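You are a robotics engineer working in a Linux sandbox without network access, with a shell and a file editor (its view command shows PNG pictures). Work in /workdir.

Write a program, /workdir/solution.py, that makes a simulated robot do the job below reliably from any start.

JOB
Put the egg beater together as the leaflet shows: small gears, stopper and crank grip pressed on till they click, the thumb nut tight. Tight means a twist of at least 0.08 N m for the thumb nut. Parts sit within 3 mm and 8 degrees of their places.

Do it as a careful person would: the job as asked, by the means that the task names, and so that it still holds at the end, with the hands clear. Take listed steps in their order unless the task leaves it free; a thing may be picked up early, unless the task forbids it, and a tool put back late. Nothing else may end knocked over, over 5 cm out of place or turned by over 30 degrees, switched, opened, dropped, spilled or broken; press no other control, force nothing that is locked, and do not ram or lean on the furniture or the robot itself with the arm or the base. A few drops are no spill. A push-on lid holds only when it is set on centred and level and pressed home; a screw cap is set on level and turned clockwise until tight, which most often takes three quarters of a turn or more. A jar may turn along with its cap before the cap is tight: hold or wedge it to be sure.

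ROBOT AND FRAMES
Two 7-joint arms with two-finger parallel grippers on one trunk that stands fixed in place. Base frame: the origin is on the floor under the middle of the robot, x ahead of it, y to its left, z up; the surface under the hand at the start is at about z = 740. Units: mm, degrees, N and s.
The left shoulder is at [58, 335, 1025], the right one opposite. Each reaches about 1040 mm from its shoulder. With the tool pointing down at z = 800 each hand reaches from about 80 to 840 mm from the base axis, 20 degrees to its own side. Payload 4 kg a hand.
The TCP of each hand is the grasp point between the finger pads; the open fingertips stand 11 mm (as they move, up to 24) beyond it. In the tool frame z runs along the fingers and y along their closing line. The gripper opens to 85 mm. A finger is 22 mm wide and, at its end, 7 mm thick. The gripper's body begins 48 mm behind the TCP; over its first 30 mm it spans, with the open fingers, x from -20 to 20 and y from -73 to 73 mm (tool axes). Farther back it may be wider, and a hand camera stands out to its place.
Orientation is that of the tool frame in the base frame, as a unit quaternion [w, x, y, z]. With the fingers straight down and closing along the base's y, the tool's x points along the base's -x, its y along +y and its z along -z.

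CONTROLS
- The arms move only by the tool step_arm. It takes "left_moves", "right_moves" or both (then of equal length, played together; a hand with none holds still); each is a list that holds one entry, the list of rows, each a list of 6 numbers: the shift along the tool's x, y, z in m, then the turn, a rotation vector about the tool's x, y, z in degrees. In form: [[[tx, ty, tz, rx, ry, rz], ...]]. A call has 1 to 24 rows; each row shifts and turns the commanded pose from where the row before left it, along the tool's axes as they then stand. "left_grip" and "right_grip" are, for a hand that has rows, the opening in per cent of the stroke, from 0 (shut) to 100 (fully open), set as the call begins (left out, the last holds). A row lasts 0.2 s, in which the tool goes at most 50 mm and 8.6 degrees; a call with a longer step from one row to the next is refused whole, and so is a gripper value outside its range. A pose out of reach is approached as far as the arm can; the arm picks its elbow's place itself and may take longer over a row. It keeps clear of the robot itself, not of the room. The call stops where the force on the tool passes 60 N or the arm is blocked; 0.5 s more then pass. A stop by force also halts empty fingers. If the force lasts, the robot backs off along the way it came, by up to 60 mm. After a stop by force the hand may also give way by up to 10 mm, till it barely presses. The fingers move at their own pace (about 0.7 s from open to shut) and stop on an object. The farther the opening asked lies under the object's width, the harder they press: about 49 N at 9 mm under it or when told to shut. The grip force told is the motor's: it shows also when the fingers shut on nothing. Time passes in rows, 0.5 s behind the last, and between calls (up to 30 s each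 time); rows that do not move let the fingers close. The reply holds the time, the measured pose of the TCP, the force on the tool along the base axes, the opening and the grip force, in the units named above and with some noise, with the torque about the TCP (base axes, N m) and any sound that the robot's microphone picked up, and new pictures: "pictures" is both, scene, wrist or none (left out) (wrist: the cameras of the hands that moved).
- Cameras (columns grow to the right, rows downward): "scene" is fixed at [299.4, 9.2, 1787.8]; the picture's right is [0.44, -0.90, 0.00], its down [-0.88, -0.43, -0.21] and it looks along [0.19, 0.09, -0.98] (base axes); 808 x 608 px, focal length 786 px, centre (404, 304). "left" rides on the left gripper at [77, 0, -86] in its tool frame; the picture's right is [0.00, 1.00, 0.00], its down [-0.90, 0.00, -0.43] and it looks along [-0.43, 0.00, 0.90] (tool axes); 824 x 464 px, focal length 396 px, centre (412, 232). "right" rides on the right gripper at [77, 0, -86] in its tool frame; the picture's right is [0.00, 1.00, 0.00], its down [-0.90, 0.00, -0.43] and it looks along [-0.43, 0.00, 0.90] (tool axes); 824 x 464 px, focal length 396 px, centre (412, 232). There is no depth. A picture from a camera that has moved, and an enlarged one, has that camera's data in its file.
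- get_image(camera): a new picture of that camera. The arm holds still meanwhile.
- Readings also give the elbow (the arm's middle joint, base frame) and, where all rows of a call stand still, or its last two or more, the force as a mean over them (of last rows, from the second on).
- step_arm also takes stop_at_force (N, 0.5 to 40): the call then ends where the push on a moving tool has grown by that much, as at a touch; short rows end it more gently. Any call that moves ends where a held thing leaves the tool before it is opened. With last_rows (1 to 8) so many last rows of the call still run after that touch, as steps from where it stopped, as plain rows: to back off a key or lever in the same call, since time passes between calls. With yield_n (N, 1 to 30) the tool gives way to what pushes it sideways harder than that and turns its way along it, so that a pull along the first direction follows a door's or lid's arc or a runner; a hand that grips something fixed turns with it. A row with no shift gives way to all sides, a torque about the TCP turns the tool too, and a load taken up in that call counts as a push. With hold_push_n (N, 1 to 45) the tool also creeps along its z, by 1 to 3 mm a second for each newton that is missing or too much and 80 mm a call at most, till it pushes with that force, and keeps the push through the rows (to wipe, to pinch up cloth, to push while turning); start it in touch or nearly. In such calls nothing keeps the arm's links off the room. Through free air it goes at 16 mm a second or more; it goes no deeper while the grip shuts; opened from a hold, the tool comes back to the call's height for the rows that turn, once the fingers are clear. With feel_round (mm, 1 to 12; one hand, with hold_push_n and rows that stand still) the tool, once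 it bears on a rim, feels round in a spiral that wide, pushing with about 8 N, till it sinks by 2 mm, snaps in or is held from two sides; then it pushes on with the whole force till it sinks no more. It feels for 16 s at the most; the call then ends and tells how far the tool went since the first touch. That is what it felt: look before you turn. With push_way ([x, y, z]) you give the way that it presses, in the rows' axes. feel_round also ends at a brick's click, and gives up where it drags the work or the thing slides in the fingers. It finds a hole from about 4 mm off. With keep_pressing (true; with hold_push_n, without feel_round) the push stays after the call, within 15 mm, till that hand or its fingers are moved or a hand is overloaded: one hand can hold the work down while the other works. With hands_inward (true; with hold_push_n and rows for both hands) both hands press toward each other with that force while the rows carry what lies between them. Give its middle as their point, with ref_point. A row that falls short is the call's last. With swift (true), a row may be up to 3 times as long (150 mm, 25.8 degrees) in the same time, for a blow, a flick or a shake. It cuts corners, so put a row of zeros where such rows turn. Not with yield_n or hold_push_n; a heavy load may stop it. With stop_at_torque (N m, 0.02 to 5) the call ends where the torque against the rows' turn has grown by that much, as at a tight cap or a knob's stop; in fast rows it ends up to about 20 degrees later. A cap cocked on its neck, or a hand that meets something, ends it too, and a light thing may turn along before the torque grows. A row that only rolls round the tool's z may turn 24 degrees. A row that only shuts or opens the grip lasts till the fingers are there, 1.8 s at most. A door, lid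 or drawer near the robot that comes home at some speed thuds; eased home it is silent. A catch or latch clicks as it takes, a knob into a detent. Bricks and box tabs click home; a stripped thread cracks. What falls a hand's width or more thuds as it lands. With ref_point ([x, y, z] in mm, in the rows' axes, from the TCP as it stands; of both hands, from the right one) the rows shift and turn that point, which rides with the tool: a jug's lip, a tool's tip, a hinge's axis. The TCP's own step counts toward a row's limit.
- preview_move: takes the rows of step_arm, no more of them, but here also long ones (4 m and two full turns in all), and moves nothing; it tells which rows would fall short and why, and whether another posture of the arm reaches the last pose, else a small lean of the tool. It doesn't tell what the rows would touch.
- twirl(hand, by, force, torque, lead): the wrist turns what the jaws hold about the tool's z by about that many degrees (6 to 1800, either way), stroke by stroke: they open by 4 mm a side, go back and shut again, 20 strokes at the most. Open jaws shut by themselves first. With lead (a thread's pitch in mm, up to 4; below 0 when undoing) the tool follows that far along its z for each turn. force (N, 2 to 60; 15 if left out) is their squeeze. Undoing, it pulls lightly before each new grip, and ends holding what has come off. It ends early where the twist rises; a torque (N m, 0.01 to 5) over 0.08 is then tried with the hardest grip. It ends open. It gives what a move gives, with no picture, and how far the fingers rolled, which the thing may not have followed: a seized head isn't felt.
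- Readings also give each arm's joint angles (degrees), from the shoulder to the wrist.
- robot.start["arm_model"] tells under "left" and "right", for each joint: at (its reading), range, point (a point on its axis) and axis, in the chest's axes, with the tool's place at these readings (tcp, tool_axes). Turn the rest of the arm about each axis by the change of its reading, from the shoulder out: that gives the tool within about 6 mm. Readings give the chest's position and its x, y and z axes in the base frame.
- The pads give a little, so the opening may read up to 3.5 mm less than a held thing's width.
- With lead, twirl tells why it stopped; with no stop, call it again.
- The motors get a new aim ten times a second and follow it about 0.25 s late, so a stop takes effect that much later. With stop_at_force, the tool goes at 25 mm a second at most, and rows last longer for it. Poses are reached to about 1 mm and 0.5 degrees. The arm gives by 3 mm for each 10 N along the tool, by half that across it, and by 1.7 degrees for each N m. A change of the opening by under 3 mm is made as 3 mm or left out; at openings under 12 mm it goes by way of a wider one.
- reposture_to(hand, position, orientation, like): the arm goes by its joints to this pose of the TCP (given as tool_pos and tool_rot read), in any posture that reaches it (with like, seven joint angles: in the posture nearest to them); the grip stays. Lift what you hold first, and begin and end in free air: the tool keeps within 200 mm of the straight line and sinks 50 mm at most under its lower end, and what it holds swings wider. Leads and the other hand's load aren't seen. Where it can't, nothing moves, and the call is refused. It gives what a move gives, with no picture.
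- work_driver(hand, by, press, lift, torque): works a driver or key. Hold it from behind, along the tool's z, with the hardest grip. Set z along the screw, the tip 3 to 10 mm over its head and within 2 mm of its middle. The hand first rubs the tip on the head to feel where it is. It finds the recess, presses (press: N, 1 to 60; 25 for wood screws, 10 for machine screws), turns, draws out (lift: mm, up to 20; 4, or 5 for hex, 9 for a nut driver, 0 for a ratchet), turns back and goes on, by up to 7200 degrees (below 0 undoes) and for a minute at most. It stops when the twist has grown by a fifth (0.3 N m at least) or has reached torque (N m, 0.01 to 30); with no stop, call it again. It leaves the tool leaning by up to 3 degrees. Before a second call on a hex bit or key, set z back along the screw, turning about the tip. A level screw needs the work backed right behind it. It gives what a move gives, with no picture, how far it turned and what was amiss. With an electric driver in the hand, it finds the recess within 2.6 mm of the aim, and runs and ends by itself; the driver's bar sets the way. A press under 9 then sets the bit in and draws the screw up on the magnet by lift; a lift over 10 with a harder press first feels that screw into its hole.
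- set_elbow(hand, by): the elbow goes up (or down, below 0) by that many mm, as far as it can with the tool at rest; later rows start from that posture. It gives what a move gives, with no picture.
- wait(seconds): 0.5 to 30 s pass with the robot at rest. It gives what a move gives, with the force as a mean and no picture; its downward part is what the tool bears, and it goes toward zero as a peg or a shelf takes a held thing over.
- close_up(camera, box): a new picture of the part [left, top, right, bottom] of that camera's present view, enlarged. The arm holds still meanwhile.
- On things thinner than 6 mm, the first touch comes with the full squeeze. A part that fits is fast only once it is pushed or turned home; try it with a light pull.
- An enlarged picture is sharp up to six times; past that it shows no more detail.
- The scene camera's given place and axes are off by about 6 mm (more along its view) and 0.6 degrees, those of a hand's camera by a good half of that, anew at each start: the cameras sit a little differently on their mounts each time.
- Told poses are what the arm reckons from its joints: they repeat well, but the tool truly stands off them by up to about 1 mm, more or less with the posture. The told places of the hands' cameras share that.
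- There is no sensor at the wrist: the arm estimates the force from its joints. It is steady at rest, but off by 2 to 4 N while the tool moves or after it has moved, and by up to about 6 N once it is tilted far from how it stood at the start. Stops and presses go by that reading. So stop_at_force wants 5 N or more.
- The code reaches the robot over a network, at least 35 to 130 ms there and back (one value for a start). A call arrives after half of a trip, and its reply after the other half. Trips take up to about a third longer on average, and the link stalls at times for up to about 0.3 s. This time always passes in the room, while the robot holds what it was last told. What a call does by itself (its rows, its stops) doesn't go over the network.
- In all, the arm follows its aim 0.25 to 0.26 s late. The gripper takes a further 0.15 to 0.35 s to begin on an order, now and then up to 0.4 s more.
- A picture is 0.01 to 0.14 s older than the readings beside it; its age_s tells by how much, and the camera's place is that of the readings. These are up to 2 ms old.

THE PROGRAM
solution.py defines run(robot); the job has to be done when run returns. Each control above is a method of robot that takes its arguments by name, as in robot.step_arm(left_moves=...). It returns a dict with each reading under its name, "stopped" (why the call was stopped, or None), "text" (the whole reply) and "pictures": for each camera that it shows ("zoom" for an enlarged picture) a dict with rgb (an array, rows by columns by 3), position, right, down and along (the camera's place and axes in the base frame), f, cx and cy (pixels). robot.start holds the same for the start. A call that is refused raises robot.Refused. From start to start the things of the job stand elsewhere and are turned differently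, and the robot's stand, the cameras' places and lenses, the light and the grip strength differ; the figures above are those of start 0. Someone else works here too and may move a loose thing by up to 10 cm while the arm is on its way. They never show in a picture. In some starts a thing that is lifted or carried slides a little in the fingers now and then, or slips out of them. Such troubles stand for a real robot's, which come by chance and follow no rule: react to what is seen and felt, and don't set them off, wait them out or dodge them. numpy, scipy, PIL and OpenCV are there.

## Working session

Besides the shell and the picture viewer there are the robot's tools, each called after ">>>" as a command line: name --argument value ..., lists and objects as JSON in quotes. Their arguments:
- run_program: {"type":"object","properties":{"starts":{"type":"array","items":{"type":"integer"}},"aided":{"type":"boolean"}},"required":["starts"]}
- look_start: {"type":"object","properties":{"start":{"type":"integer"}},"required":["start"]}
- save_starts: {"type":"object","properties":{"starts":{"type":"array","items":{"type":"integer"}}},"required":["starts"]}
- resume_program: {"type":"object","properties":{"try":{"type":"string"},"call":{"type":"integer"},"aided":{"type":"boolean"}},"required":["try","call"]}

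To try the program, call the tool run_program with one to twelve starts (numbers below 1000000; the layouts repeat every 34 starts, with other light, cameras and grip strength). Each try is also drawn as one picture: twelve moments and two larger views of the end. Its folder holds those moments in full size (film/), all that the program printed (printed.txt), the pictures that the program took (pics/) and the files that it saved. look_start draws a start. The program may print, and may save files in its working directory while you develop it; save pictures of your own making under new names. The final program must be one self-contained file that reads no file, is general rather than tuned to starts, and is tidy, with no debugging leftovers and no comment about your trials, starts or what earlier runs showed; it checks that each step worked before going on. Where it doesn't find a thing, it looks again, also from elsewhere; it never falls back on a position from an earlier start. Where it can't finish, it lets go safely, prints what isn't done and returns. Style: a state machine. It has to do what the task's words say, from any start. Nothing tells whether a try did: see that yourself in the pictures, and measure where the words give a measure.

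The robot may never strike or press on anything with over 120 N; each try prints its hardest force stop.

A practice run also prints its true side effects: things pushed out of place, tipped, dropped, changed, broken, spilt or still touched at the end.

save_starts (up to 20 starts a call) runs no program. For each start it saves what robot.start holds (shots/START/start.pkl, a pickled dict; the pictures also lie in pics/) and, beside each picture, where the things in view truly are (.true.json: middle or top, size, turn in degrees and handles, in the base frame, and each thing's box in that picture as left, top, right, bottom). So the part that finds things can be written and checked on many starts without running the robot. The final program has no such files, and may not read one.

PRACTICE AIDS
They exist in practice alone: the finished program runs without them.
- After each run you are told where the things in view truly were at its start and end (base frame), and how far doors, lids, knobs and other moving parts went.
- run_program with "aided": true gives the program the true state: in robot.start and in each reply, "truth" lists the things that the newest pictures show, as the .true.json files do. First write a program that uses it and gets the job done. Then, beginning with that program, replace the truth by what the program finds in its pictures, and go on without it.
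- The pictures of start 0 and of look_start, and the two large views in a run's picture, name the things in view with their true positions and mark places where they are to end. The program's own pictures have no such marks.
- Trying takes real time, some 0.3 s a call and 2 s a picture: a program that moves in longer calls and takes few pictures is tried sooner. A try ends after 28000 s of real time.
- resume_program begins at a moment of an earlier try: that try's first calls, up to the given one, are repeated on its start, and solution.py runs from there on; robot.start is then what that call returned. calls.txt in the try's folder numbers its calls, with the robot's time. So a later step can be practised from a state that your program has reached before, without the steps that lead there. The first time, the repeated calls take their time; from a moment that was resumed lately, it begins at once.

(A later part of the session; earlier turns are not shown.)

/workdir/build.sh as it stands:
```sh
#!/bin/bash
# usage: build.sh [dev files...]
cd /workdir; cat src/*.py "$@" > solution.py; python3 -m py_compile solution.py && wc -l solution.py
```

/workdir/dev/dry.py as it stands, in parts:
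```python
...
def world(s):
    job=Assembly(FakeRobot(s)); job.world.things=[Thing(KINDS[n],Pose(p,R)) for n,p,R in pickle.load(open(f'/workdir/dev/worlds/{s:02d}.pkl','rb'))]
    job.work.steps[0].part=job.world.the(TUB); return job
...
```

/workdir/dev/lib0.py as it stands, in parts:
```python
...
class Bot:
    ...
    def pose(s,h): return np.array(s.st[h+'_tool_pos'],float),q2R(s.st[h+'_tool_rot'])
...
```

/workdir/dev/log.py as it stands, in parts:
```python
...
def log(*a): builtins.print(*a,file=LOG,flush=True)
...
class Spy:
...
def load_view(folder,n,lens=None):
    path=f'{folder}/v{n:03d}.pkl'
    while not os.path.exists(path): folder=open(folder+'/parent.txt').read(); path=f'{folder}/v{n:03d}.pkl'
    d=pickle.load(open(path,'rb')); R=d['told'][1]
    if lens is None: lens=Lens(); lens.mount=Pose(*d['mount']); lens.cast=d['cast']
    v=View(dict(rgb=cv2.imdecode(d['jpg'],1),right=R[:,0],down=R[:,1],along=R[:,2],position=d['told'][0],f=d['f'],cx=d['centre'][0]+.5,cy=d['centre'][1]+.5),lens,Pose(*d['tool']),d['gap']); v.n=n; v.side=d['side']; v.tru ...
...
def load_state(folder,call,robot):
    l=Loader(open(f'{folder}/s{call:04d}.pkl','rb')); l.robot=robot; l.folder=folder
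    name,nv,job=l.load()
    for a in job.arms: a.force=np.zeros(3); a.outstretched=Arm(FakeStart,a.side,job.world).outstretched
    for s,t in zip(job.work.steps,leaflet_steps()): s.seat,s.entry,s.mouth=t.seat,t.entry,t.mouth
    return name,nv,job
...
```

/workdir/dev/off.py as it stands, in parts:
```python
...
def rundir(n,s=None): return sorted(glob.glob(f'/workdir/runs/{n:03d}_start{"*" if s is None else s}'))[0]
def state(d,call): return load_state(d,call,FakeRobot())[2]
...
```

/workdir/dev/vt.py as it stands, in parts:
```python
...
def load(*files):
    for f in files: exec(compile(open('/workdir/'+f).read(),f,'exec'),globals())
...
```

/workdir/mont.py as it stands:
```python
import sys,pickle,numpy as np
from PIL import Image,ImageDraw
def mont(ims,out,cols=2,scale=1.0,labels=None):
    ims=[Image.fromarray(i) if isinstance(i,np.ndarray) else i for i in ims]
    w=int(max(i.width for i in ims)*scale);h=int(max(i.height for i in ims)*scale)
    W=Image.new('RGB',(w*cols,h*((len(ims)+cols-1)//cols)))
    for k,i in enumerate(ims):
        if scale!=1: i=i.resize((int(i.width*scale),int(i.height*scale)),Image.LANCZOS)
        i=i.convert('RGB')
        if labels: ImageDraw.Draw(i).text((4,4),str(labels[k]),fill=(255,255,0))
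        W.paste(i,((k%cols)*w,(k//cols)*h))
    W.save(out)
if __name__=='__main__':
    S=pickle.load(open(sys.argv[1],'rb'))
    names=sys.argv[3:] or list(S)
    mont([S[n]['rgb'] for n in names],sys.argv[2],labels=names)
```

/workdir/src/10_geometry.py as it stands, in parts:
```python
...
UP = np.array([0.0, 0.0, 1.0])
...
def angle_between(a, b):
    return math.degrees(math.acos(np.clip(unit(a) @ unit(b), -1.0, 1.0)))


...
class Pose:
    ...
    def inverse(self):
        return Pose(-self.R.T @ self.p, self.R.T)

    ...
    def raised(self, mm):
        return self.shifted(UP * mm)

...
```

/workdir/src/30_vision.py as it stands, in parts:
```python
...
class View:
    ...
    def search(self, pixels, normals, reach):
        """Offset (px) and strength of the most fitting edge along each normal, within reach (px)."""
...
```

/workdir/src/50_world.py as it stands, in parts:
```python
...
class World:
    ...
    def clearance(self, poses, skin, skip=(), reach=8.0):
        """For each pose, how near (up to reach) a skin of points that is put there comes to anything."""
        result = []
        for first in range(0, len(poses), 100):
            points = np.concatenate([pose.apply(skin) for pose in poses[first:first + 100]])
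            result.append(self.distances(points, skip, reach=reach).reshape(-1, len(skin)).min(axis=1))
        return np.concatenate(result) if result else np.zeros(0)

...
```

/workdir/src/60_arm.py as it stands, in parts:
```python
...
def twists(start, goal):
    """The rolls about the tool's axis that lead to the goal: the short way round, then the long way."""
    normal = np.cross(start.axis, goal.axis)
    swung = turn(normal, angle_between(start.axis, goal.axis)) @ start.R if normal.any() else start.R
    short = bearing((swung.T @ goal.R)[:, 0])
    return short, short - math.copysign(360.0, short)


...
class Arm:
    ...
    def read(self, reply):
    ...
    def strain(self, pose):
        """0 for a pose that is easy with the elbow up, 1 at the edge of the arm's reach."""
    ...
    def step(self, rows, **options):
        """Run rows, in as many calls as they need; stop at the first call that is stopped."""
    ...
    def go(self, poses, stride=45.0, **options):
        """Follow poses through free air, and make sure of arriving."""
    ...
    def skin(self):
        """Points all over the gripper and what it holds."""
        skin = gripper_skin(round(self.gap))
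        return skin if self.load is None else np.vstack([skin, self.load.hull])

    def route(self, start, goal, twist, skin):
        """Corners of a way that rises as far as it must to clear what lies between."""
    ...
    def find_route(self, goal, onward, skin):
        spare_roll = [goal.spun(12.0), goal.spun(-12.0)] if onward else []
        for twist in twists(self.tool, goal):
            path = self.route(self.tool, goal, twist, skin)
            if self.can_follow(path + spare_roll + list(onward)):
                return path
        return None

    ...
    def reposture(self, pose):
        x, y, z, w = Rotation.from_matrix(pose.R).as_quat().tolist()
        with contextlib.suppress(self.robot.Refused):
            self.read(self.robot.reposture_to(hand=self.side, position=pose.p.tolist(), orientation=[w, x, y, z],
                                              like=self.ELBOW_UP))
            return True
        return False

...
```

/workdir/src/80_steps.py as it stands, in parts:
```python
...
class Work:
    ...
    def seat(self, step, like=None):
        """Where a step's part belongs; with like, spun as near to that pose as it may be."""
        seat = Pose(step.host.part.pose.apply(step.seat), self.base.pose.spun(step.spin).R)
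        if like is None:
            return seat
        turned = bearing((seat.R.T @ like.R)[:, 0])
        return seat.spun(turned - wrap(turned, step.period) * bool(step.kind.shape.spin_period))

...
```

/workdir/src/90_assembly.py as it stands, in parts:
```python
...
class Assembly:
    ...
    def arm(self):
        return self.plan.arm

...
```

View /workdir/v/a.png

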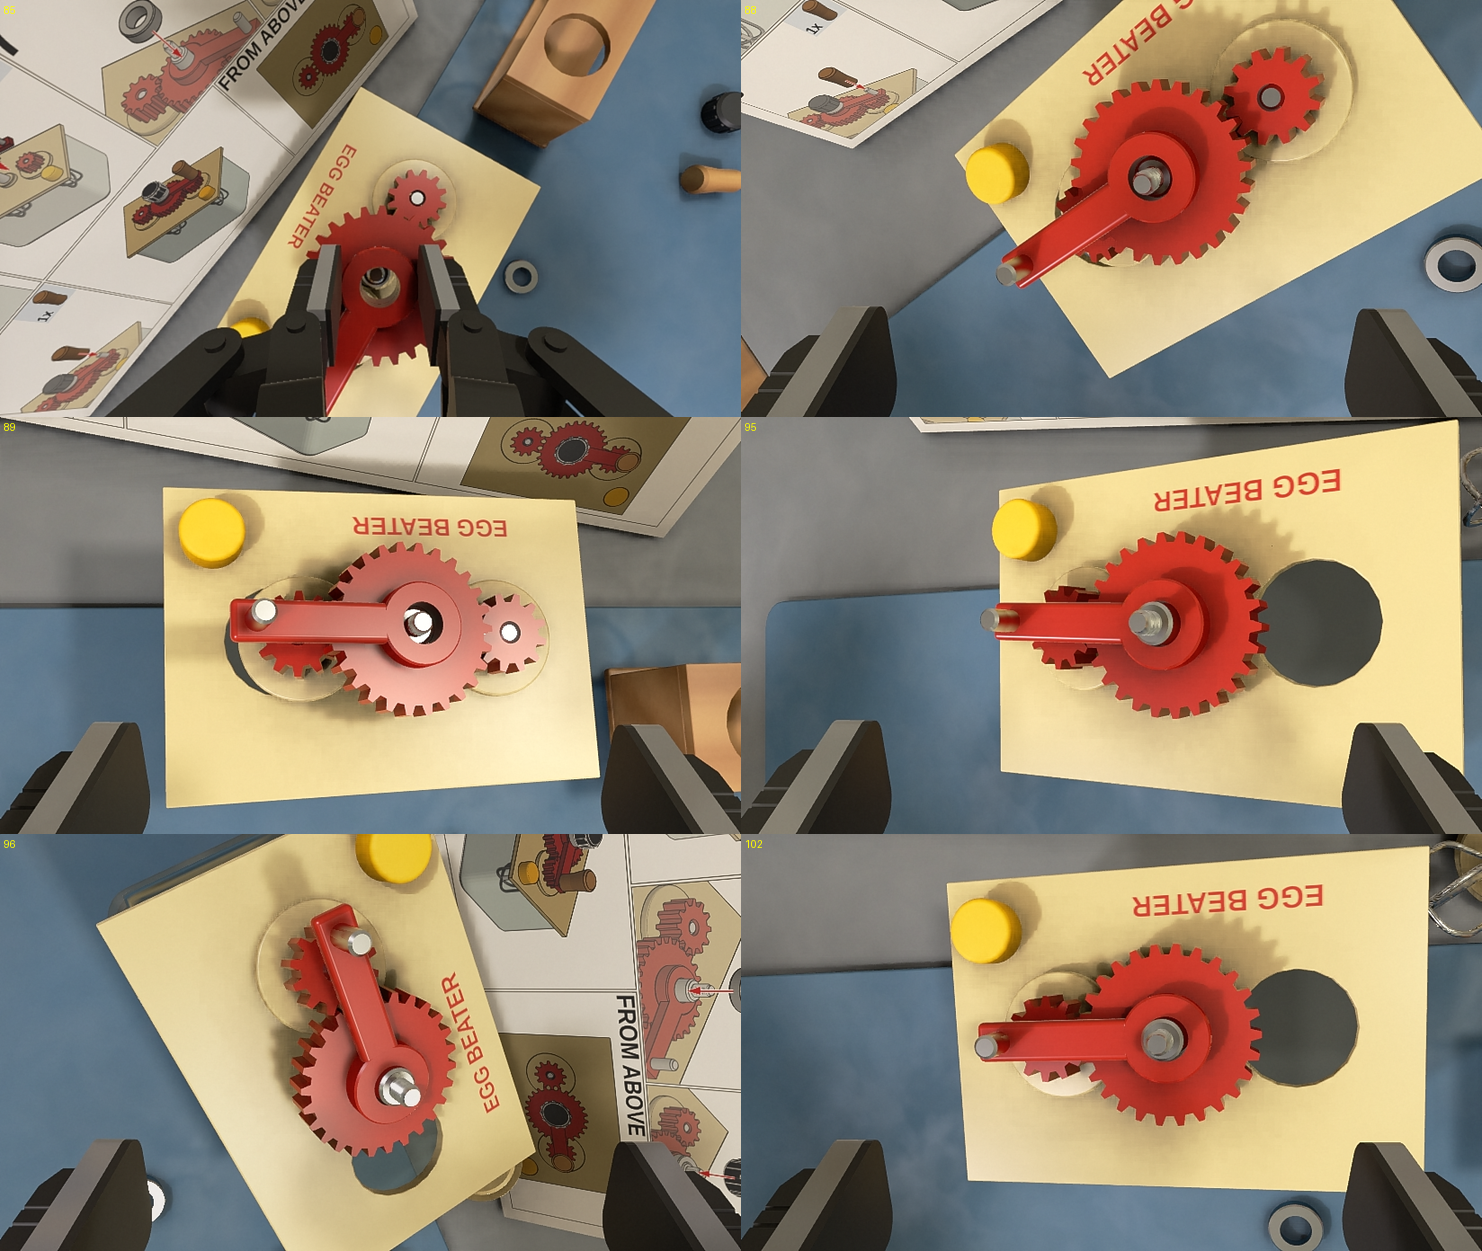

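```bash
cd /workdir; cat > dev/x1.py <<'E'
exec(open('/workdir/dev/off.py').read())
d=rundir(25,11)
for n in (70,75,76,77,78,79):
    v=load_view(d,n)
    print(v.n,[(t['name'][:5],t['centre'],t['yaw'],t.get('tilt')) for t in v.truth if any(k in t['name'] for k in ('whisk h','gear','stopper','tub'))])
for d in sorted(glob.glob('/workdir/runs/024_*')):
    out=[]
    for f in sorted(glob.glob(d+'/v*.pkl')):
        for t in pickle.load(open(f,'rb'))['truth'] or []:
            if t['name']=='whisk head' and 805<t['centre'][2]<816 and t['tilt']>0: out.append((f[-7:-4],t['tilt']))
    print(d[-7:],out[:12])
E
python3 dev/x1.py 2>&1 | sed 's/\.0//g' | cut -c1-400; grep -E "#37[6-9]|#38[0-3]" runs/025_start11/log.txt | cut -c1-220; sed -n '379,385p' runs/025_start11/calls.txt | cut -c1-250
```

```text
70 [('beate', [748, -98, 788], -89, 0), ('gear ', [748, -97, 848], 91, 0), ('whisk', [749, -140, 810], 135, 0), ('whisk', [748, -52, 810], 143, 0), ('small', [749, -140, 843], 105, 0), ('small', [748, -52, 843], 166, 0), ('fille', [416, 34, 749], -21, 0)]
75 [('beate', [748, -98, 788], -89, 0), ('gear ', [748, -97, 848], 91, 0), ('whisk', [748, -140, 810], 136, 0), ('whisk', [748, -68, 813], 128, 13), ('small', [748, -140, 843], 106, 0), ('small', [748, -60, 846], 150, 13), ('fille', [786, -25, 850], 177, 7)]
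76 [('beate', [748, -98, 788], -89, 0), ('gear ', [748, -97, 848], 91, 0), ('whisk', [748, -140, 810], 136, 0), ('whisk', [748, -68, 813], 128, 13), ('small', [748, -140, 843], 106, 0), ('small', [748, -60, 846], 150, 13), ('fille', [786, -25, 850], 177, 7)]
77 [('beate', [748, -98, 788], -89, 0), ('gear ', [748, -97, 848], 91, 0), ('whisk', [749, -140, 810], 136, 0), ('whisk', [748, -67, 813], 128, 13), ('small', [749, -140, 843], 106, 0), ('small', [748, -60, 846], 150, 13), ('fille', [787, -27, 838], 177, 0)]
78 [('beate', [748, -98, 788], -89, 0), ('gear ', [748, -97, 848], 91, 0), ('whisk', [749, -140, 810], 136, 0), ('whisk', [748, -67, 813], 128, 13), ('small', [749, -140, 843], 106, 0), ('small', [748, -60, 846], 150, 13), ('fille', [787, -27, 838], 177, 0)]
79 [('beate', [748, -98, 788], -89, 0), ('gear ', [747, -98, 848], 91, 0), ('whisk', [747, -141, 810], 136, 0), ('whisk', [746, -68, 813], 128, 13), ('small', [747, -141, 843], 106, 0), ('small', [746, -60, 846], 150, 13), ('fille', [785, -28, 837], 178, 0)]
_start0 []
start10 []
start11 [('086', 35), ('087', 35), ('088', 35), ('089', 35), ('090', 35)]
start16 []
start17 []
start23 []
start26 []
start31 []
_start4 []
_start5 []
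   #376 step_arm r {'right_gri': 0.0} -> [788.2 -25.7 897.7] F[0.4 1.7 1.3] M[-0.35  0.02 -0.01] gap 0.0 g37.2  
   #378 step_arm r {'stop_at_f': 6.0} -> [788.6 -26.2 873.4] F[-1.2  0.5  4. ] M[-0.09 -0.06  0.11] gap 0.0 g36.8  
   #379 step_arm r {'hold_push': 11.0} -> [790.2 -25.9 872.9] F[-0.5 -0.4  9.6] M[-0.06 -0.08  0.09] gap 0.0 g36.9  
   #380 step_arm r {'hold_push': 18.0} -> [790.6 -25.7 872.6] F[ 1.4  0.  17.3] M[-0.06 -0.03  0.06] gap 0.0 g37.0  
   #381 step_arm r {'hold_push': 25.0} -> [791.4 -25.9 872.1] F[ 3.5 -0.5 24.7] M[-0.08  0.09  0.1 ] gap 0.0 g36.7  
   #382 step_arm r {'hold_push': 32.0} -> [790.9 -26.1 871.4] F[ 4.3  0.3 31.2] M[-0.06  0.16  0.12] gap 0.0 g37.2  heard: snap
379 594.4 s step_arm
380 595.9 s step_arm
381 597.4 s step_arm
382 599.0 s step_arm
383 599.3 s preview_move
384 601.6 s step_arm
385 601.7 s get_image
```

```bash
cd /workdir; cat > dev/x1.py <<'E'
exec(open('/workdir/dev/off.py').read())
for r in (24,25):
  d=rundir(r,11)
  for n in range(70,79):
    v=load_view(d,n)
    print(r,v.n,v.side,v.tool.p.round(),[(t['centre'],t.get('tilt')) for t in v.truth if 'whisk h' in t['name']])
d=rundir(25,11)
print([l[:60] for l in open(d+'/log.txt') if l.startswith('== carry')][0])
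call=int(re.search(r'== carry @(\d+)',open(d+'/log.txt').read())[1])
job=state(d,call); arm=job.arm
tool = job.work.seat(job.step, job.plan.goal) @ arm.load.pose.inverse()
goal=tool.raised(job.step.entry + job.HOVER)
for tw in twists(arm.tool,goal)[:1]:
    print(tw)
    for p in arm.route(arm.tool,goal,tw,arm.skin()): print(p.p.round(),round(angle_between(p.axis,-UP)),round(p.yaw),job.world.clearance([p],arm.skin(),reach=30).round(1),round(arm.strain(p),2))
E
python3 dev/x1.py 2>&1 | sed 's/\.0//g' | cut -c1-300;  sed -n '333,360p' runs/025_start11/calls.txt | tr '\n' ';'
```

```text
24 70 right [ 726. -158.  927.] [([749, -140, 810], 0), ([748, -52, 810], 0)]
24 71 right [ 711. -131.  923.] [([749, -140, 810], 0), ([748, -52, 810], 0)]
24 72 left [426.  38. 835.] [([749, -140, 810], 0), ([748, -52, 810], 0)]
24 73 left [412.  14. 834.] [([749, -140, 810], 0), ([748, -52, 810], 0)]
24 74 right [434.  36. 816.] [([749, -140, 810], 0), ([748, -52, 810], 0)]
24 75 right [783. -28. 875.] [([749, -140, 810], 0), ([748, -52, 810], 0)]
24 76 right [783. -28. 875.] [([749, -140, 810], 0), ([748, -52, 810], 0)]
24 77 right [758. -64. 908.] [([749, -140, 810], 0), ([748, -52, 810], 0)]
24 78 right [738.  -9. 905.] [([749, -140, 810], 0), ([748, -52, 810], 0)]
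25 70 right [ 726. -158.  927.] [([749, -140, 810], 0), ([748, -52, 810], 0)]
25 71 right [ 711. -131.  923.] [([749, -140, 810], 0), ([748, -52, 810], 0)]
25 72 left [428.  32. 835.] [([748, -140, 810], 0), ([748, -68, 813], 13)]
25 73 left [403.  19. 835.] [([748, -140, 810], 0), ([748, -68, 813], 13)]
25 74 right [429.  34. 818.] [([748, -140, 810], 0), ([748, -68, 813], 13)]
25 75 right [783. -27. 875.] [([748, -140, 810], 0), ([748, -68, 813], 13)]
25 76 right [783. -27. 875.] [([748, -140, 810], 0), ([748, -68, 813], 13)]
25 77 right [740. -33. 907.] [([749, -140, 810], 0), ([748, -67, 813], 13)]
25 78 right [759. -83. 895.] [([749, -140, 810], 0), ([748, -67, 813], 13)]
== carry @355 t537 stopper pressed in 

161.739375758563
[418.  33. 844.] 14 180 [30.] 0
[454.  27. 851.] 11 163 [30.] 0
[491.  21. 858.] 8 147 [30.] 0
[527.  15. 866.] 6 130 [30.] 0
[564.   9. 873.] 4 114 [30.] 0
[600.   3. 880.] 5 98 [30.] 0.1
[637.  -3. 887.] 8 82 [30.] 0.23
[673.  -9. 894.] 11 66 [28.3] 0.36
[710. -15. 900.] 14 50 [30.] 0.5
[746. -21. 906.] 17 33 [24.5] 0.63
[783. -27. 897.] 20 16 [26.6] 0.73
[783. -27. 875.] 20 16 [9.] 0.69
333 513.7 s preview_move;334 514.2 s preview_move;335 518.1 s step_arm;336 530.3 s reposture_to;337 533.9 s reposture_to;338 533.9 s preview_move;339 537.9 s step_arm;340 537.9 s close_up;341 538.3 s preview_move;342 541.0 s step_arm;343 541.0 s close_up;344 543.8 s preview_move;345 547.8 s step_arm;346 547.8 s preview_move;347 547.8 s preview_move;348 553.8 s step_arm;349 556.5 s step_arm;350 556.6 s close_up;351 557.8 s step_arm;352 560.0 s step_arm;353 561.3 s step_arm;354 562.8 s step_arm;355 562.9 s preview_move;356 568.4 s step_arm;357 568.4 s close_up;358 568.5 s get_image;359 569.6 s step_arm;360 570.5 s step_arm;
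```

```bash
cd /workdir; ls runs/025_start11/film runs/025_start11/pics | head -40; ls runs/025_start11/pics | wc -l; sed -n '255,270p;325,333p' runs/025_start11/calls.txt | tr '\n' ';'; echo; sed -n '255,270p;325,340p' runs/024_start11/calls.txt | tr '\n' ';'
```

```text
runs/025_start11/film:
00_0s.png
01_24s.png
02_70s.png
03_95s.png
04_173s.png
05_222s.png
06_317s.png
07_394s.png
08_548s.png
09_678s.png
10_894s.png
11_976s.png

runs/025_start11/pics:
381_zoom.json
381_zoom.png
384_zoom.json
384_zoom.png
392_zoom.json
392_zoom.png
399_zoom.json
399_zoom.png
400_right.json
400_right.png
413_right.json
413_right.png
416_right.json
416_right.png
428_right.json
428_right.png
431_right.json
431_right.png
437_zoom.json
437_zoom.png
440_zoom.json
440_zoom.png
443_zoom.json
443_zoom.png
452_zoom.json
108
255 387.3 s preview_move;256 389.6 s step_arm;257 389.6 s get_image;258 389.8 s preview_move;259 392.5 s step_arm;260 392.6 s get_image;261 393.6 s preview_move;262 393.6 s preview_move;263 393.7 s preview_move;264 397.8 s step_arm;265 397.9 s preview_move;266 403.5 s step_arm;267 404.9 s step_arm;268 406.6 s step_arm;269 409.6 s step_arm;270 412.5 s step_arm;325 501.4 s preview_move;326 503.1 s step_arm;327 503.2 s get_image;328 503.3 s preview_move;329 503.4 s preview_move;330 508.7 s step_arm;331 513.2 s step_arm;332 513.3 s get_image;333 513.7 s preview_move;
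255 387.3 s preview_move;256 389.6 s step_arm;257 389.6 s get_image;258 389.8 s preview_move;259 392.5 s step_arm;260 392.6 s get_image;261 393.6 s preview_move;262 393.6 s preview_move;263 393.7 s preview_move;264 397.8 s step_arm;265 397.9 s preview_move;266 403.6 s step_arm;267 404.9 s step_arm;268 406.7 s step_arm;269 409.6 s step_arm;270 412.5 s step_arm;325 501.4 s preview_move;326 503.0 s step_arm;327 503.1 s get_image;328 503.2 s preview_move;329 503.3 s preview_move;330 508.6 s step_arm;331 513.1 s step_arm;332 513.2 s get_image;333 513.6 s preview_move;334 517.5 s step_arm;335 530.3 s reposture_to;336 530.4 s preview_move;337 534.3 s step_arm;338 534.3 s close_up;339 534.5 s preview_move;340 537.3 s step_arm;
```

```bash
cd /workdir; grep -A8 "== locate @333" runs/024_start11/log.txt | cut -c1-200; grep -B4 -A3 "#265" runs/024_start11/log.txt | cut -c1-200; echo; grep -A6 "== locate @333" runs/025_start11/log.txt | cut -c1-200; python3 -c "
import sys; sys.path.insert(0,'.')
from mont import mont
import cv2
mont([cv2.imread('runs/025_start11/film/'+f)[...,::-1] for f in ('07_394s.png','08_548s.png')],'v/a.png',2,1.0)"
```

```text
== locate @333 t866 stopper pressed in 
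   #336 reposture_to REFUSED it found no way there; nothing moved
   #337 reposture_to REFUSED it found no way there; nothing moved
   recognise stopper v72,73 0.66 [416.28  35.22 741.04] t0.0@0 y3.2
== choose_grasp @344 t885 stopper pressed in 
== pick @344 t886 stopper pressed in right cost 1.8 w24L20 relay False way [0. 0. 1.] tool-tilt 20
   #347 preview short
   #349 step_arm r {'right_gri': 40.0} -> [ 418.8 -120.3  901.3] F[1.  1.2 1.1] M[-0.26 -0.02  0.16] gap 34.4 g0.1  
   #350 step_arm r {'right_gri': 40.0} -> [434.4  35.7 816. ] F[ 0.9  4.1 -0.5] M[-0.59  0.06  0.25] gap 34.4 g0.0  
== judge @260 t716 first small gear pressed on offset [0.3 1.3] tilt 0.5 fastened False
== press @260 t716 first small gear pressed on 
   #261 preview short
   #262 preview short
   #265 reposture_to REFUSED it found no way there; nothing moved
   #267 step_arm r {'right_gri': 0.0} -> [754.9 -55.4 900.3] F[0.8 1.1 0.5] M[-0.28  0.1  -0.04] gap 0.0 g33.0  
   #269 step_arm r {'stop_at_f': 6.0} -> [752.4 -52.6 876.2] F[2.3 2.  3.3] M[-0.46  0.37  0.02] gap 0.0 g33.2  
   #270 step_arm r {'hold_push': 25.0} -> [753.  -52.3 874.9] F[-3.  -0.4 25.1] M[-0.51  0.61  0.02] gap 0.0 g37.3  

== locate @333 t498 stopper pressed in 
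   #336 reposture_to REFUSED it found no way there; nothing moved
   recognise stopper v72,73 0.66 [417.    35.29 740.74] t6.6@-154 y3.6
== choose_grasp @344 t520 stopper pressed in 
== pick @344 t521 stopper pressed in right cost 1.7 w24L20 relay False way [0. 0. 1.] tool-tilt 14
   #347 preview short
   #349 step_arm r {'right_gri': 40.0} -> [ 415.2 -121.8  901.9] F[ 0.2  3.5 -0.7] M[-0.65 -0.15  0.  ] gap 34.0 g0.1  
```

View /workdir/v/a.png

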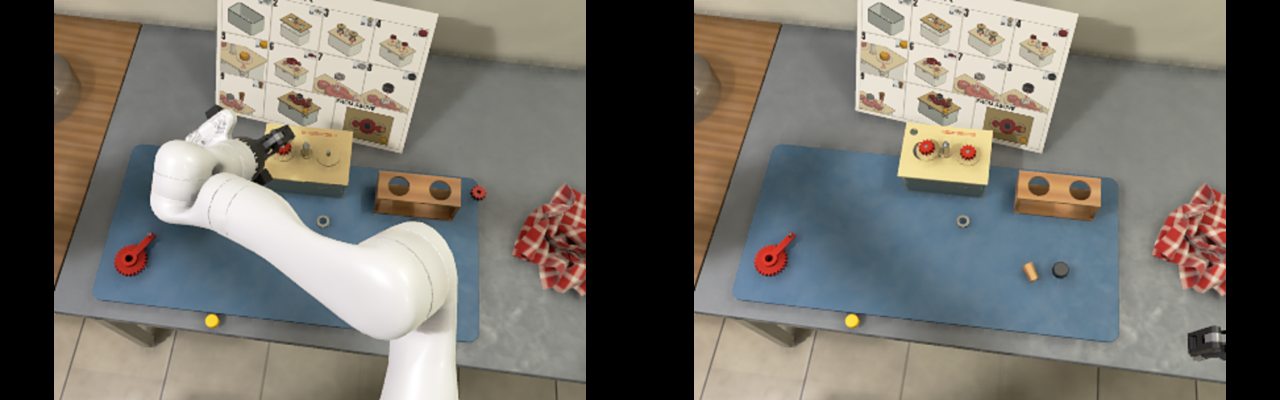

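```bash
cd /workdir; cat > /tmp/exp.py <<'E'

def run(robot):
    folder='/workdir/runs/024_start11'; spy=Spy(robot); spy.start=dict(robot.start)
    name,NV[0],job=load_state(folder,333,spy)
    def tell(tag):
        r=robot.get_image(camera='scene')
        print(tag,[(t['centre'],t['tilt']) for t in r['truth'] if t['name'] in('whisk head','small gear')],r.get('right_elbow'),r.get('right_joint angles'))
    arm=job.arms[1]; tell('start')
    arm.go(arm.find_route(arm.home,(),arm.skin())); tell('home')
    print(arm.reposture(arm.outstretched)); tell('out')
    print(arm.reposture(arm.home)); tell('home')
E
./build.sh dev/log.py /tmp/exp.py
```

```text
2562 solution.py
```

>>> resume_program --try "024_start11" --call 333 --aided true

```text
start 11: the program ran to its end; ended at 534 s after 8 calls; force stops 0; side effects: none; picture: runs/026_start11/film.png
truly, at the start (base frame, mm): beater tub middle [746.0, -98.0, 788.0], turned -89.0 degrees; gear deck middle [699.0, 89.0, 774.0], turned 94.0 degrees; whisk head middle [505.0, -246.0, 767.0], turned 114.0 degrees; whisk head middle [578.0, -87.0, 767.0], turned -122.0 degrees; crank wheel middle [526.0, 204.0, 764.0], turned -31.0 degrees; steel collar middle [641.0, -145.0, 751.0], turned 79.0 degrees; small gear middle [744.0, -453.0, 754.0], turned -25.0 degrees; small gear middle [785.0, -338.0, 752.0], turned -169.0 degrees; thumb nut middle [564.0, -344.0, 756.0], turned 21.0 degrees; crank grip middle [551.0, -288.0, 758.0], turned -81.0 degrees; filler stopper middle [416.0, 34.0, 749.0], turned -21.0 degrees; whisk stand middle [709.0, -324.0, 782.0], turned -89.0 degrees; red napkin middle [656.0, -622.0, 756.0], its own corners [[617.0, -650.0, 741.0], [561.0, -584.0, 741.0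], [637.0, -526.0, 750.0], [766.0, -711.0, 741.0]], 27% lying open; egg beater board middle [605.0, -91.0, 744.0], turned -89.0 degrees
truly, at the end (base frame, mm): beater tub middle [748.0, -98.0, 788.0], turned -89.0 degrees; gear deck middle [748.0, -97.0, 848.0], turned 91.0 degrees; whisk head middle [748.0, -140.0, 810.0], turned 136.0 degrees; whisk head middle [748.0, -68.0, 813.0], turned 128.0 degrees; crank wheel middle [527.0, 204.0, 764.0], turned -31.0 degrees; steel collar middle [641.0, -145.0, 751.0], turned 79.0 degrees; small gear middle [748.0, -140.0, 843.0], turned 106.0 degrees; small gear middle [748.0, -60.0, 846.0], turned 150.0 degrees; thumb nut middle [564.0, -344.0, 756.0], turned 21.0 degrees; crank grip middle [552.0, -288.0, 758.0], turned -81.0 degrees; filler stopper middle [416.0, 34.0, 749.0], turned -21.0 degrees; red napkin middle [656.0, -622.0, 756.0], its own corners [[617.0, -650.0, 741.0], [561.0, -584.0, 741.0], [637.0, -526.0, 750.0], [766.0, -711.0, 741.0]], 27% lying open; egg bread half middle [480.0, -815.0, 748.0], turned -86.0 degrees
start [([748.0, -140.0, 810.0], 0), ([748.0, -68.0, 813.0], 13), ([748.0, -140.0, 843.0], 0), ([748.0, -60.0, 846.0], 13)] None None
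home [([748.0, -140.0, 810.0], 0), ([748.0, -68.0, 813.0], 13), ([748.0, -140.0, 843.0], 0), ([748.0, -60.0, 846.0], 13)] None None
True
out [([748.0, -140.0, 810.0], 0), ([748.0, -68.0, 813.0], 13), ([748.0, -140.0, 843.0], 0), ([748.0, -60.0, 846.0], 13)] None None
True
home [([748.0, -140.0, 810.0], 0), ([748.0, -68.0, 813.0], 13), ([748.0, -140.0, 843.0], 0), ([748.0, -60.0, 846.0], 13)] None None
```

```bash
cd /workdir; cat > solution.py <<'E'
def run(robot):
    r=robot.get_image(camera='scene')
    print([(t['name'][:5],t['centre'],t['tilt']) for t in r['truth'] if t['name'] in('whisk head','small gear','gear deck')],robot.start['right_tool_pos'],robot.start['right_contact_force'])
E
grep -E "^==|#" runs/024_start11/log.txt | sed -n '/== press @260/,/== judge @333/p' | cut -c1-150 | grep -v preview
```

```text
== press @260 t716 first small gear pressed on 
   #265 reposture_to REFUSED it found no way there; nothing moved
   #267 step_arm r {'right_gri': 0.0} -> [754.9 -55.4 900.3] F[0.8 1.1 0.5] M[-0.28  0.1  -0.04] gap 0.0 g33.0  
   #269 step_arm r {'stop_at_f': 6.0} -> [752.4 -52.6 876.2] F[2.3 2.  3.3] M[-0.46  0.37  0.02] gap 0.0 g33.2  
   #270 step_arm r {'hold_push': 25.0} -> [753.  -52.3 874.9] F[-3.  -0.4 25.1] M[-0.51  0.61  0.02] gap 0.0 g37.3  
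   #271 step_arm r {'hold_push': 45.0} -> [753.1 -52.3 873.9] F[-7.3 -1.2 45. ] M[-0.53  0.76  0.09] gap 0.0 g36.6  heard: snap
== check @272 t751 first small gear pressed on 
== judge @280 t761 first small gear pressed on offset [ 0.37 -0.19] tilt 0.1 fastened True
== next_step @280 t761 first small gear pressed on 
== locate @280 t761 second small gear pressed on 
== choose_grasp @286 t768 second small gear pressed on 
== pick @286 t769 second small gear pressed on right cost 1.6 w31L20 relay False way [0. 0. 1.] tool-tilt 20
   #289 step_arm r {'right_gri': 48.2} -> [ 732.2 -451.2  859. ] F[ 1.9  2.4 -1.4] M[-0.53  0.22 -0.19] gap 41.4 g0.1  
   #290 step_arm r {'right_gri': 48.2} -> [ 740.9 -434.1  818.1] F[-0.1  0.8 -0.7] M[-0.22 -0.07 -0.04] gap 41.4 g0.0  
   #293 step_arm r {'stop_at_f': 9.0} -> [ 742.8 -450.5  775.8] F[ 0.3  2.5 -0.1] M[-0.38  0.02 -0.04] gap 41.4 g0.1  
   #294 step_arm r {'right_gri': 0.0} -> [ 743.4 -450.   775.3] F[-0.5  2.  -0.2] M[-0.35 -0.11 -0.02] gap 26.6 g46.8  
== carry @295 t783 second small gear pressed on 
== align @299 t793 second small gear pressed on 
== set_down @303 t796 second small gear pressed on 
   #307 step_arm r {'stop_at_f': 8.0} -> [ 745.7 -143.5  874.8] F[2.2 2.9 0.5] M[-0.54  0.15  0.08] gap 26.6 g46.8 TOUCH 
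   #308 step_arm r {'stop_at_f': 8.0} -> [ 745.4 -143.7  865.5] F[2.3 1.1 1.3] M[-0.16  0.27  0.21] gap 26.6 g47.0 TOUCH 
   #309 step_arm r {'right_gri': 48.2} -> [ 745.4 -143.7  865.4] F[2.6 1.4 0.4] M[-0.15  0.26  0.22] gap 41.4 g0.1  
== check @310 t817 second small gear pressed on 
== judge @318 t828 second small gear pressed on offset [0.61 1.03] tilt 0.4 fastened False
== press @318 t828 second small gear pressed on 
   #320 step_arm r {'right_gri': 0.0} -> [ 753.9 -139.9  901.1] F[ 1.   1.7 -0.5] M[-0.37  0.07 -0.07] gap 0.0 g37.2  
   #322 step_arm r {'stop_at_f': 6.0} -> [ 753.6 -139.4  876.2] F[1.3 1.6 3.6] M[-0.36  0.11  0.  ] gap 0.0 g37.2  
   #323 step_arm r {'hold_push': 25.0} -> [ 754.4 -139.1  874.7] F[-2.3 -0.3 24.6] M[-0.36  0.33  0.01] gap 0.0 g37.3  
   #324 step_arm r {'hold_push': 45.0} -> [ 754.7 -139.3  874.1] F[-9.2 -2.5 45.6] M[-0.41  0.59  0.07] gap 0.0 g36.8  heard: snap
== check @325 t856 second small gear pressed on 
== judge @333 t866 second small gear pressed on offset [0.22 0.59] tilt 0.5 fastened True
```

>>> resume_program --try "024_start11" --call 317 --aided true

```text
start 11: the program ran to its end; ended at 487 s after 1 calls; force stops 0; side effects: none; picture: runs/027_start11/film.png
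truly, at the start (base frame, mm): beater tub middle [746.0, -98.0, 788.0], turned -89.0 degrees; gear deck middle [699.0, 89.0, 774.0], turned 94.0 degrees; whisk head middle [505.0, -246.0, 767.0], turned 114.0 degrees; whisk head middle [578.0, -87.0, 767.0], turned -122.0 degrees; crank wheel middle [526.0, 204.0, 764.0], turned -31.0 degrees; steel collar middle [641.0, -145.0, 751.0], turned 79.0 degrees; small gear middle [744.0, -453.0, 754.0], turned -25.0 degrees; small gear middle [785.0, -338.0, 752.0], turned -169.0 degrees; thumb nut middle [564.0, -344.0, 756.0], turned 21.0 degrees; crank grip middle [551.0, -288.0, 758.0], turned -81.0 degrees; filler stopper middle [416.0, 34.0, 749.0], turned -21.0 degrees; whisk stand middle [709.0, -324.0, 782.0], turned -89.0 degrees; red napkin middle [656.0, -622.0, 756.0], its own corners [[617.0, -650.0, 741.0], [561.0, -584.0, 741.0], [637.0, -526.0, 750.0], [766.0, -711.0, 741.0]], 27% lying open; egg beater board middle [605.0, -91.0, 744.0], turned -89.0 degrees
truly, at the end (base frame, mm): beater tub middle [747.0, -98.0, 788.0], turned -89.0 degrees; gear deck middle [748.0, -97.0, 848.0], turned 91.0 degrees; whisk head middle [748.0, -141.0, 810.0], turned 136.0 degrees; whisk head middle [748.0, -68.0, 813.0], turned 128.0 degrees; crank wheel middle [527.0, 204.0, 764.0], turned -31.0 degrees; steel collar middle [641.0, -145.0, 751.0], turned 79.0 degrees; small gear middle [748.0, -141.0, 845.0], turned 107.0 degrees; small gear middle [747.0, -60.0, 846.0], turned 150.0 degrees; thumb nut middle [564.0, -344.0, 756.0], turned 21.0 degrees; crank grip middle [552.0, -288.0, 758.0], turned -81.0 degrees; filler stopper middle [416.0, 34.0, 749.0], turned -21.0 degrees; whisk stand middle [709.0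, -324.0, 782.0], turned -89.0 degrees; egg beater board middle [605.0, -91.0, 744.0], turned -89.0 degrees; egg beater leaflet middle [943.0, -96.0, 873.0], turned -97.0 degrees; egg carrier middle [675.0, 525.0, 770.0], turned -90.0 degrees
[('gear ', [748.0, -97.0, 848.0], 0), ('whisk', [748.0, -141.0, 810.0], 0), ('whisk', [748.0, -68.0, 813.0], 13), ('small', [748.0, -141.0, 845.0], 0), ('small', [747.0, -60.0, 846.0], 13)] [720.2, -165.3, 923.8] [2.7, 1.1, 0.8]
```

>>> resume_program --try "024_start11" --call 271 --aided true

```text
start 11: the program ran to its end; ended at 414 s after 1 calls; force stops 0; side effects: beater whisk1 is still touched; beater pinion1 is still touched; picture: runs/028_start11/film.png
truly, at the start (base frame, mm): beater tub middle [746.0, -98.0, 788.0], turned -89.0 degrees; gear deck middle [699.0, 89.0, 774.0], turned 94.0 degrees; whisk head middle [505.0, -246.0, 767.0], turned 114.0 degrees; whisk head middle [578.0, -87.0, 767.0], turned -122.0 degrees; crank wheel middle [526.0, 204.0, 764.0], turned -31.0 degrees; steel collar middle [641.0, -145.0, 751.0], turned 79.0 degrees; small gear middle [744.0, -453.0, 754.0], turned -25.0 degrees; small gear middle [785.0, -338.0, 752.0], turned -169.0 degrees; thumb nut middle [564.0, -344.0, 756.0], turned 21.0 degrees; crank grip middle [551.0, -288.0, 758.0], turned -81.0 degrees; filler stopper middle [416.0, 34.0, 749.0], turned -21.0 degrees; whisk stand middle [709.0, -324.0, 782.0], turned -89.0 degrees; red napkin middle [656.0, -622.0, 756.0], its own corners [[617.0, -650.0, 741.0], [561.0, -584.0, 741.0], [637.0, -526.0, 750.0], [766.0, -711.0, 741.0]], 27% lying open; egg beater board middle [605.0, -91.0, 744.0], turned -89.0 degrees
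truly, at the end (base frame, mm): beater tub middle [747.0, -98.0, 788.0], turned -89.0 degrees; gear deck middle [748.0, -97.0, 848.0], turned 91.0 degrees; whisk head middle [748.0, -141.0, 810.0], turned 136.0 degrees; whisk head middle [747.0, -51.0, 815.0], turned 143.0 degrees; crank wheel middle [527.0, 204.0, 764.0], turned -31.0 degrees; steel collar middle [641.0, -145.0, 751.0], turned 79.0 degrees; small gear middle [744.0, -453.0, 754.0], turned -25.0 degrees; small gear middle [747.0, -51.0, 849.0], turned 165.0 degrees; thumb nut middle [564.0, -344.0, 756.0], turned 21.0 degrees; crank grip middle [552.0, -288.0, 758.0], turned -81.0 degrees; filler stopper middle [416.0, 34.0, 749.0], turned -21.0 degrees; egg beater leaflet middle [943.0, -96.0, 873.0], turned -97.0 degrees; egg beater board middle [605.0, -91.0, 744.0], turned -89.0 degrees; whisk stand middle [709.0, -324.0, 782.0], turned -89.0 degrees; egg carrier middle [675.0, 525.0, 770.0], turned -90.0 degrees
[('gear ', [748.0, -97.0, 848.0], 0), ('whisk', [748.0, -141.0, 810.0], 0), ('whisk', [747.0, -51.0, 815.0], 1), ('small', [744.0, -453.0, 754.0], 0), ('small', [747.0, -51.0, 849.0], 1)] [752.9, -51.3, 879.3] [-0.1, 1.8, -0.1]
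```

```bash
cd /workdir; sed -n '34,48p;75,150p' src/20_shapes.py
```

```text
class Shape:
    """A thing's model in its own frame, z along its axis."""

    SIGHT_STEPS = np.concatenate([[0.8, 1.5], np.arange(2.5, 30, 1.5), np.arange(30, 90, 3.0)])

    def __init__(self, spin_period=0.0):
        self.spin_period = spin_period
        self.points = np.zeros((0, 3))
        self.tangents = np.zeros((0, 3))
        self.cones = []
        self.solids = []
        self.hollows = []
        self.boxes = []
        self.drums = []
        self.pieces = []
    def bulk(self, profile, at=(0.0, 0.0)):
        """Room that is taken up round an axis, from (radius, z) pairs in rising z."""
        for (r0, z0), (r1, z1) in zip(profile, profile[1:]):
            if z1 > z0:
                self.drums.append((*at, max(r0, r1), z0, z1))
                self.pieces.append(np.vstack([ring(r0, z0, 16), ring(r1, z1, 16)]) + (*at, 0.0))

    def lathe(self, profile, at=(0.0, 0.0), count=40, rims=None, flank=5):
        """A turned solid from (radius, z) pairs in rising z; rims picks the pairs that show as edges."""
        profile = np.array(profile, float)
        for radius, z in profile if rims is None else profile[list(rims)]:
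            self.circle(radius, z, at, count)
        for (r0, z0), (r1, z1) in zip(profile, profile[1:]):
            if z1 - z0 > 2.6:
                self.cones += [(*at, r0 + s * (r1 - r0), z0 + s * (z1 - z0), (r1 - r0) / (z1 - z0))
                               for s in (np.arange(flank) + 0.5) / flank]
        self.bulk(profile, at)
        heights = profile[:, 1] + 1e-6 * np.arange(len(profile))
        self.solids.append(lambda q: off_axis(q, at) < np.interp(q[..., 2], heights, profile[:, 0], 0.0, 0.0) - 0.1)

    def block(self, low, high, opaque=True):
        low, high = np.array(low, float), np.array(high, float)
        self.boxes.append((low, high))
        self.pieces.append(box_skin(low, high, 25.0))
        if opaque:
            middle, half = (low + high) / 2, (high - low) / 2 - 0.1
            self.solids.append(lambda q: functools.reduce(
                np.logical_and, (np.abs(q[..., k] - middle[k]) < half[k] for k in range(3))))

    def bore(self, radius, z0, z1, at=(0.0, 0.0), count=24, mouths=(0, 1)):
        for mouth in mouths:
            self.circle(radius, (z0, z1)[mouth], at, count)
        self.hollows.append(lambda q: (off_axis(q, at) < radius + 0.1)
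                            & (q[..., 2] > z0 - 0.2) & (q[..., 2] < z1 + 0.2))

    def cog(self, teeth, root, tip, root_width, tip_width, height):
        """A spur gear with a tooth along x."""
        half = np.array([math.asin(root_width / 2 / root), math.asin(tip_width / 2 / tip)])
        angles = np.array([-half[0], -half[1], half[1], half[0]])
        radii = np.array([root, tip, tip, root])
        pitch = 2 * np.pi / teeth
        corners = np.array([(r * math.cos(a + k * pitch), r * math.sin(a + k * pitch))
                            for k in range(teeth) for a, r in zip(angles, radii)])
        self.outline(corners, height, 1)
        self.outline(corners, 0.0, 1)
        for corner in np.vstack([corners[1::4], corners[2::4]]):
            self.line((*corner, 0.0), (*corner, height), 1)
        self.bulk([(tip, 0.0), (tip, height)])

        def solid(q):
            a = (np.arctan2(q[..., 1], q[..., 0]) + pitch / 2) % pitch - pitch / 2
            return (off_axis(q) < np.interp(a, angles, radii) - 0.2) & (q[..., 2] > 0.1) & (q[..., 2] < height - 0.1)
        self.solids.append(solid)

    def hull(self):
        """Points all over the outside."""
        return np.unique(np.vstack(self.pieces), axis=0)

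    def core(self):
        """Points well inside the solid, where a picture shows its colour."""
        ticks = np.linspace(self.hull.min(axis=0), self.hull.max(axis=0), 23).T
        grid = np.stack(np.meshgrid(*ticks), axis=-1).reshape(-1, 3)
        probes = 1.5 * np.vstack([np.eye(3), -np.eye(3)])
        inside = grid[self.contains(grid[:, None] + probes).all(axis=1)]
        return inside[::max(1, len(inside) // 150)]

    def middle(self):
        return (self.hull.min(axis=0) + self.hull.max(axis=0)) / 2

    def radius(self):
        return float(np.linalg.norm(self.hull - self.middle, axis=1).max())
```

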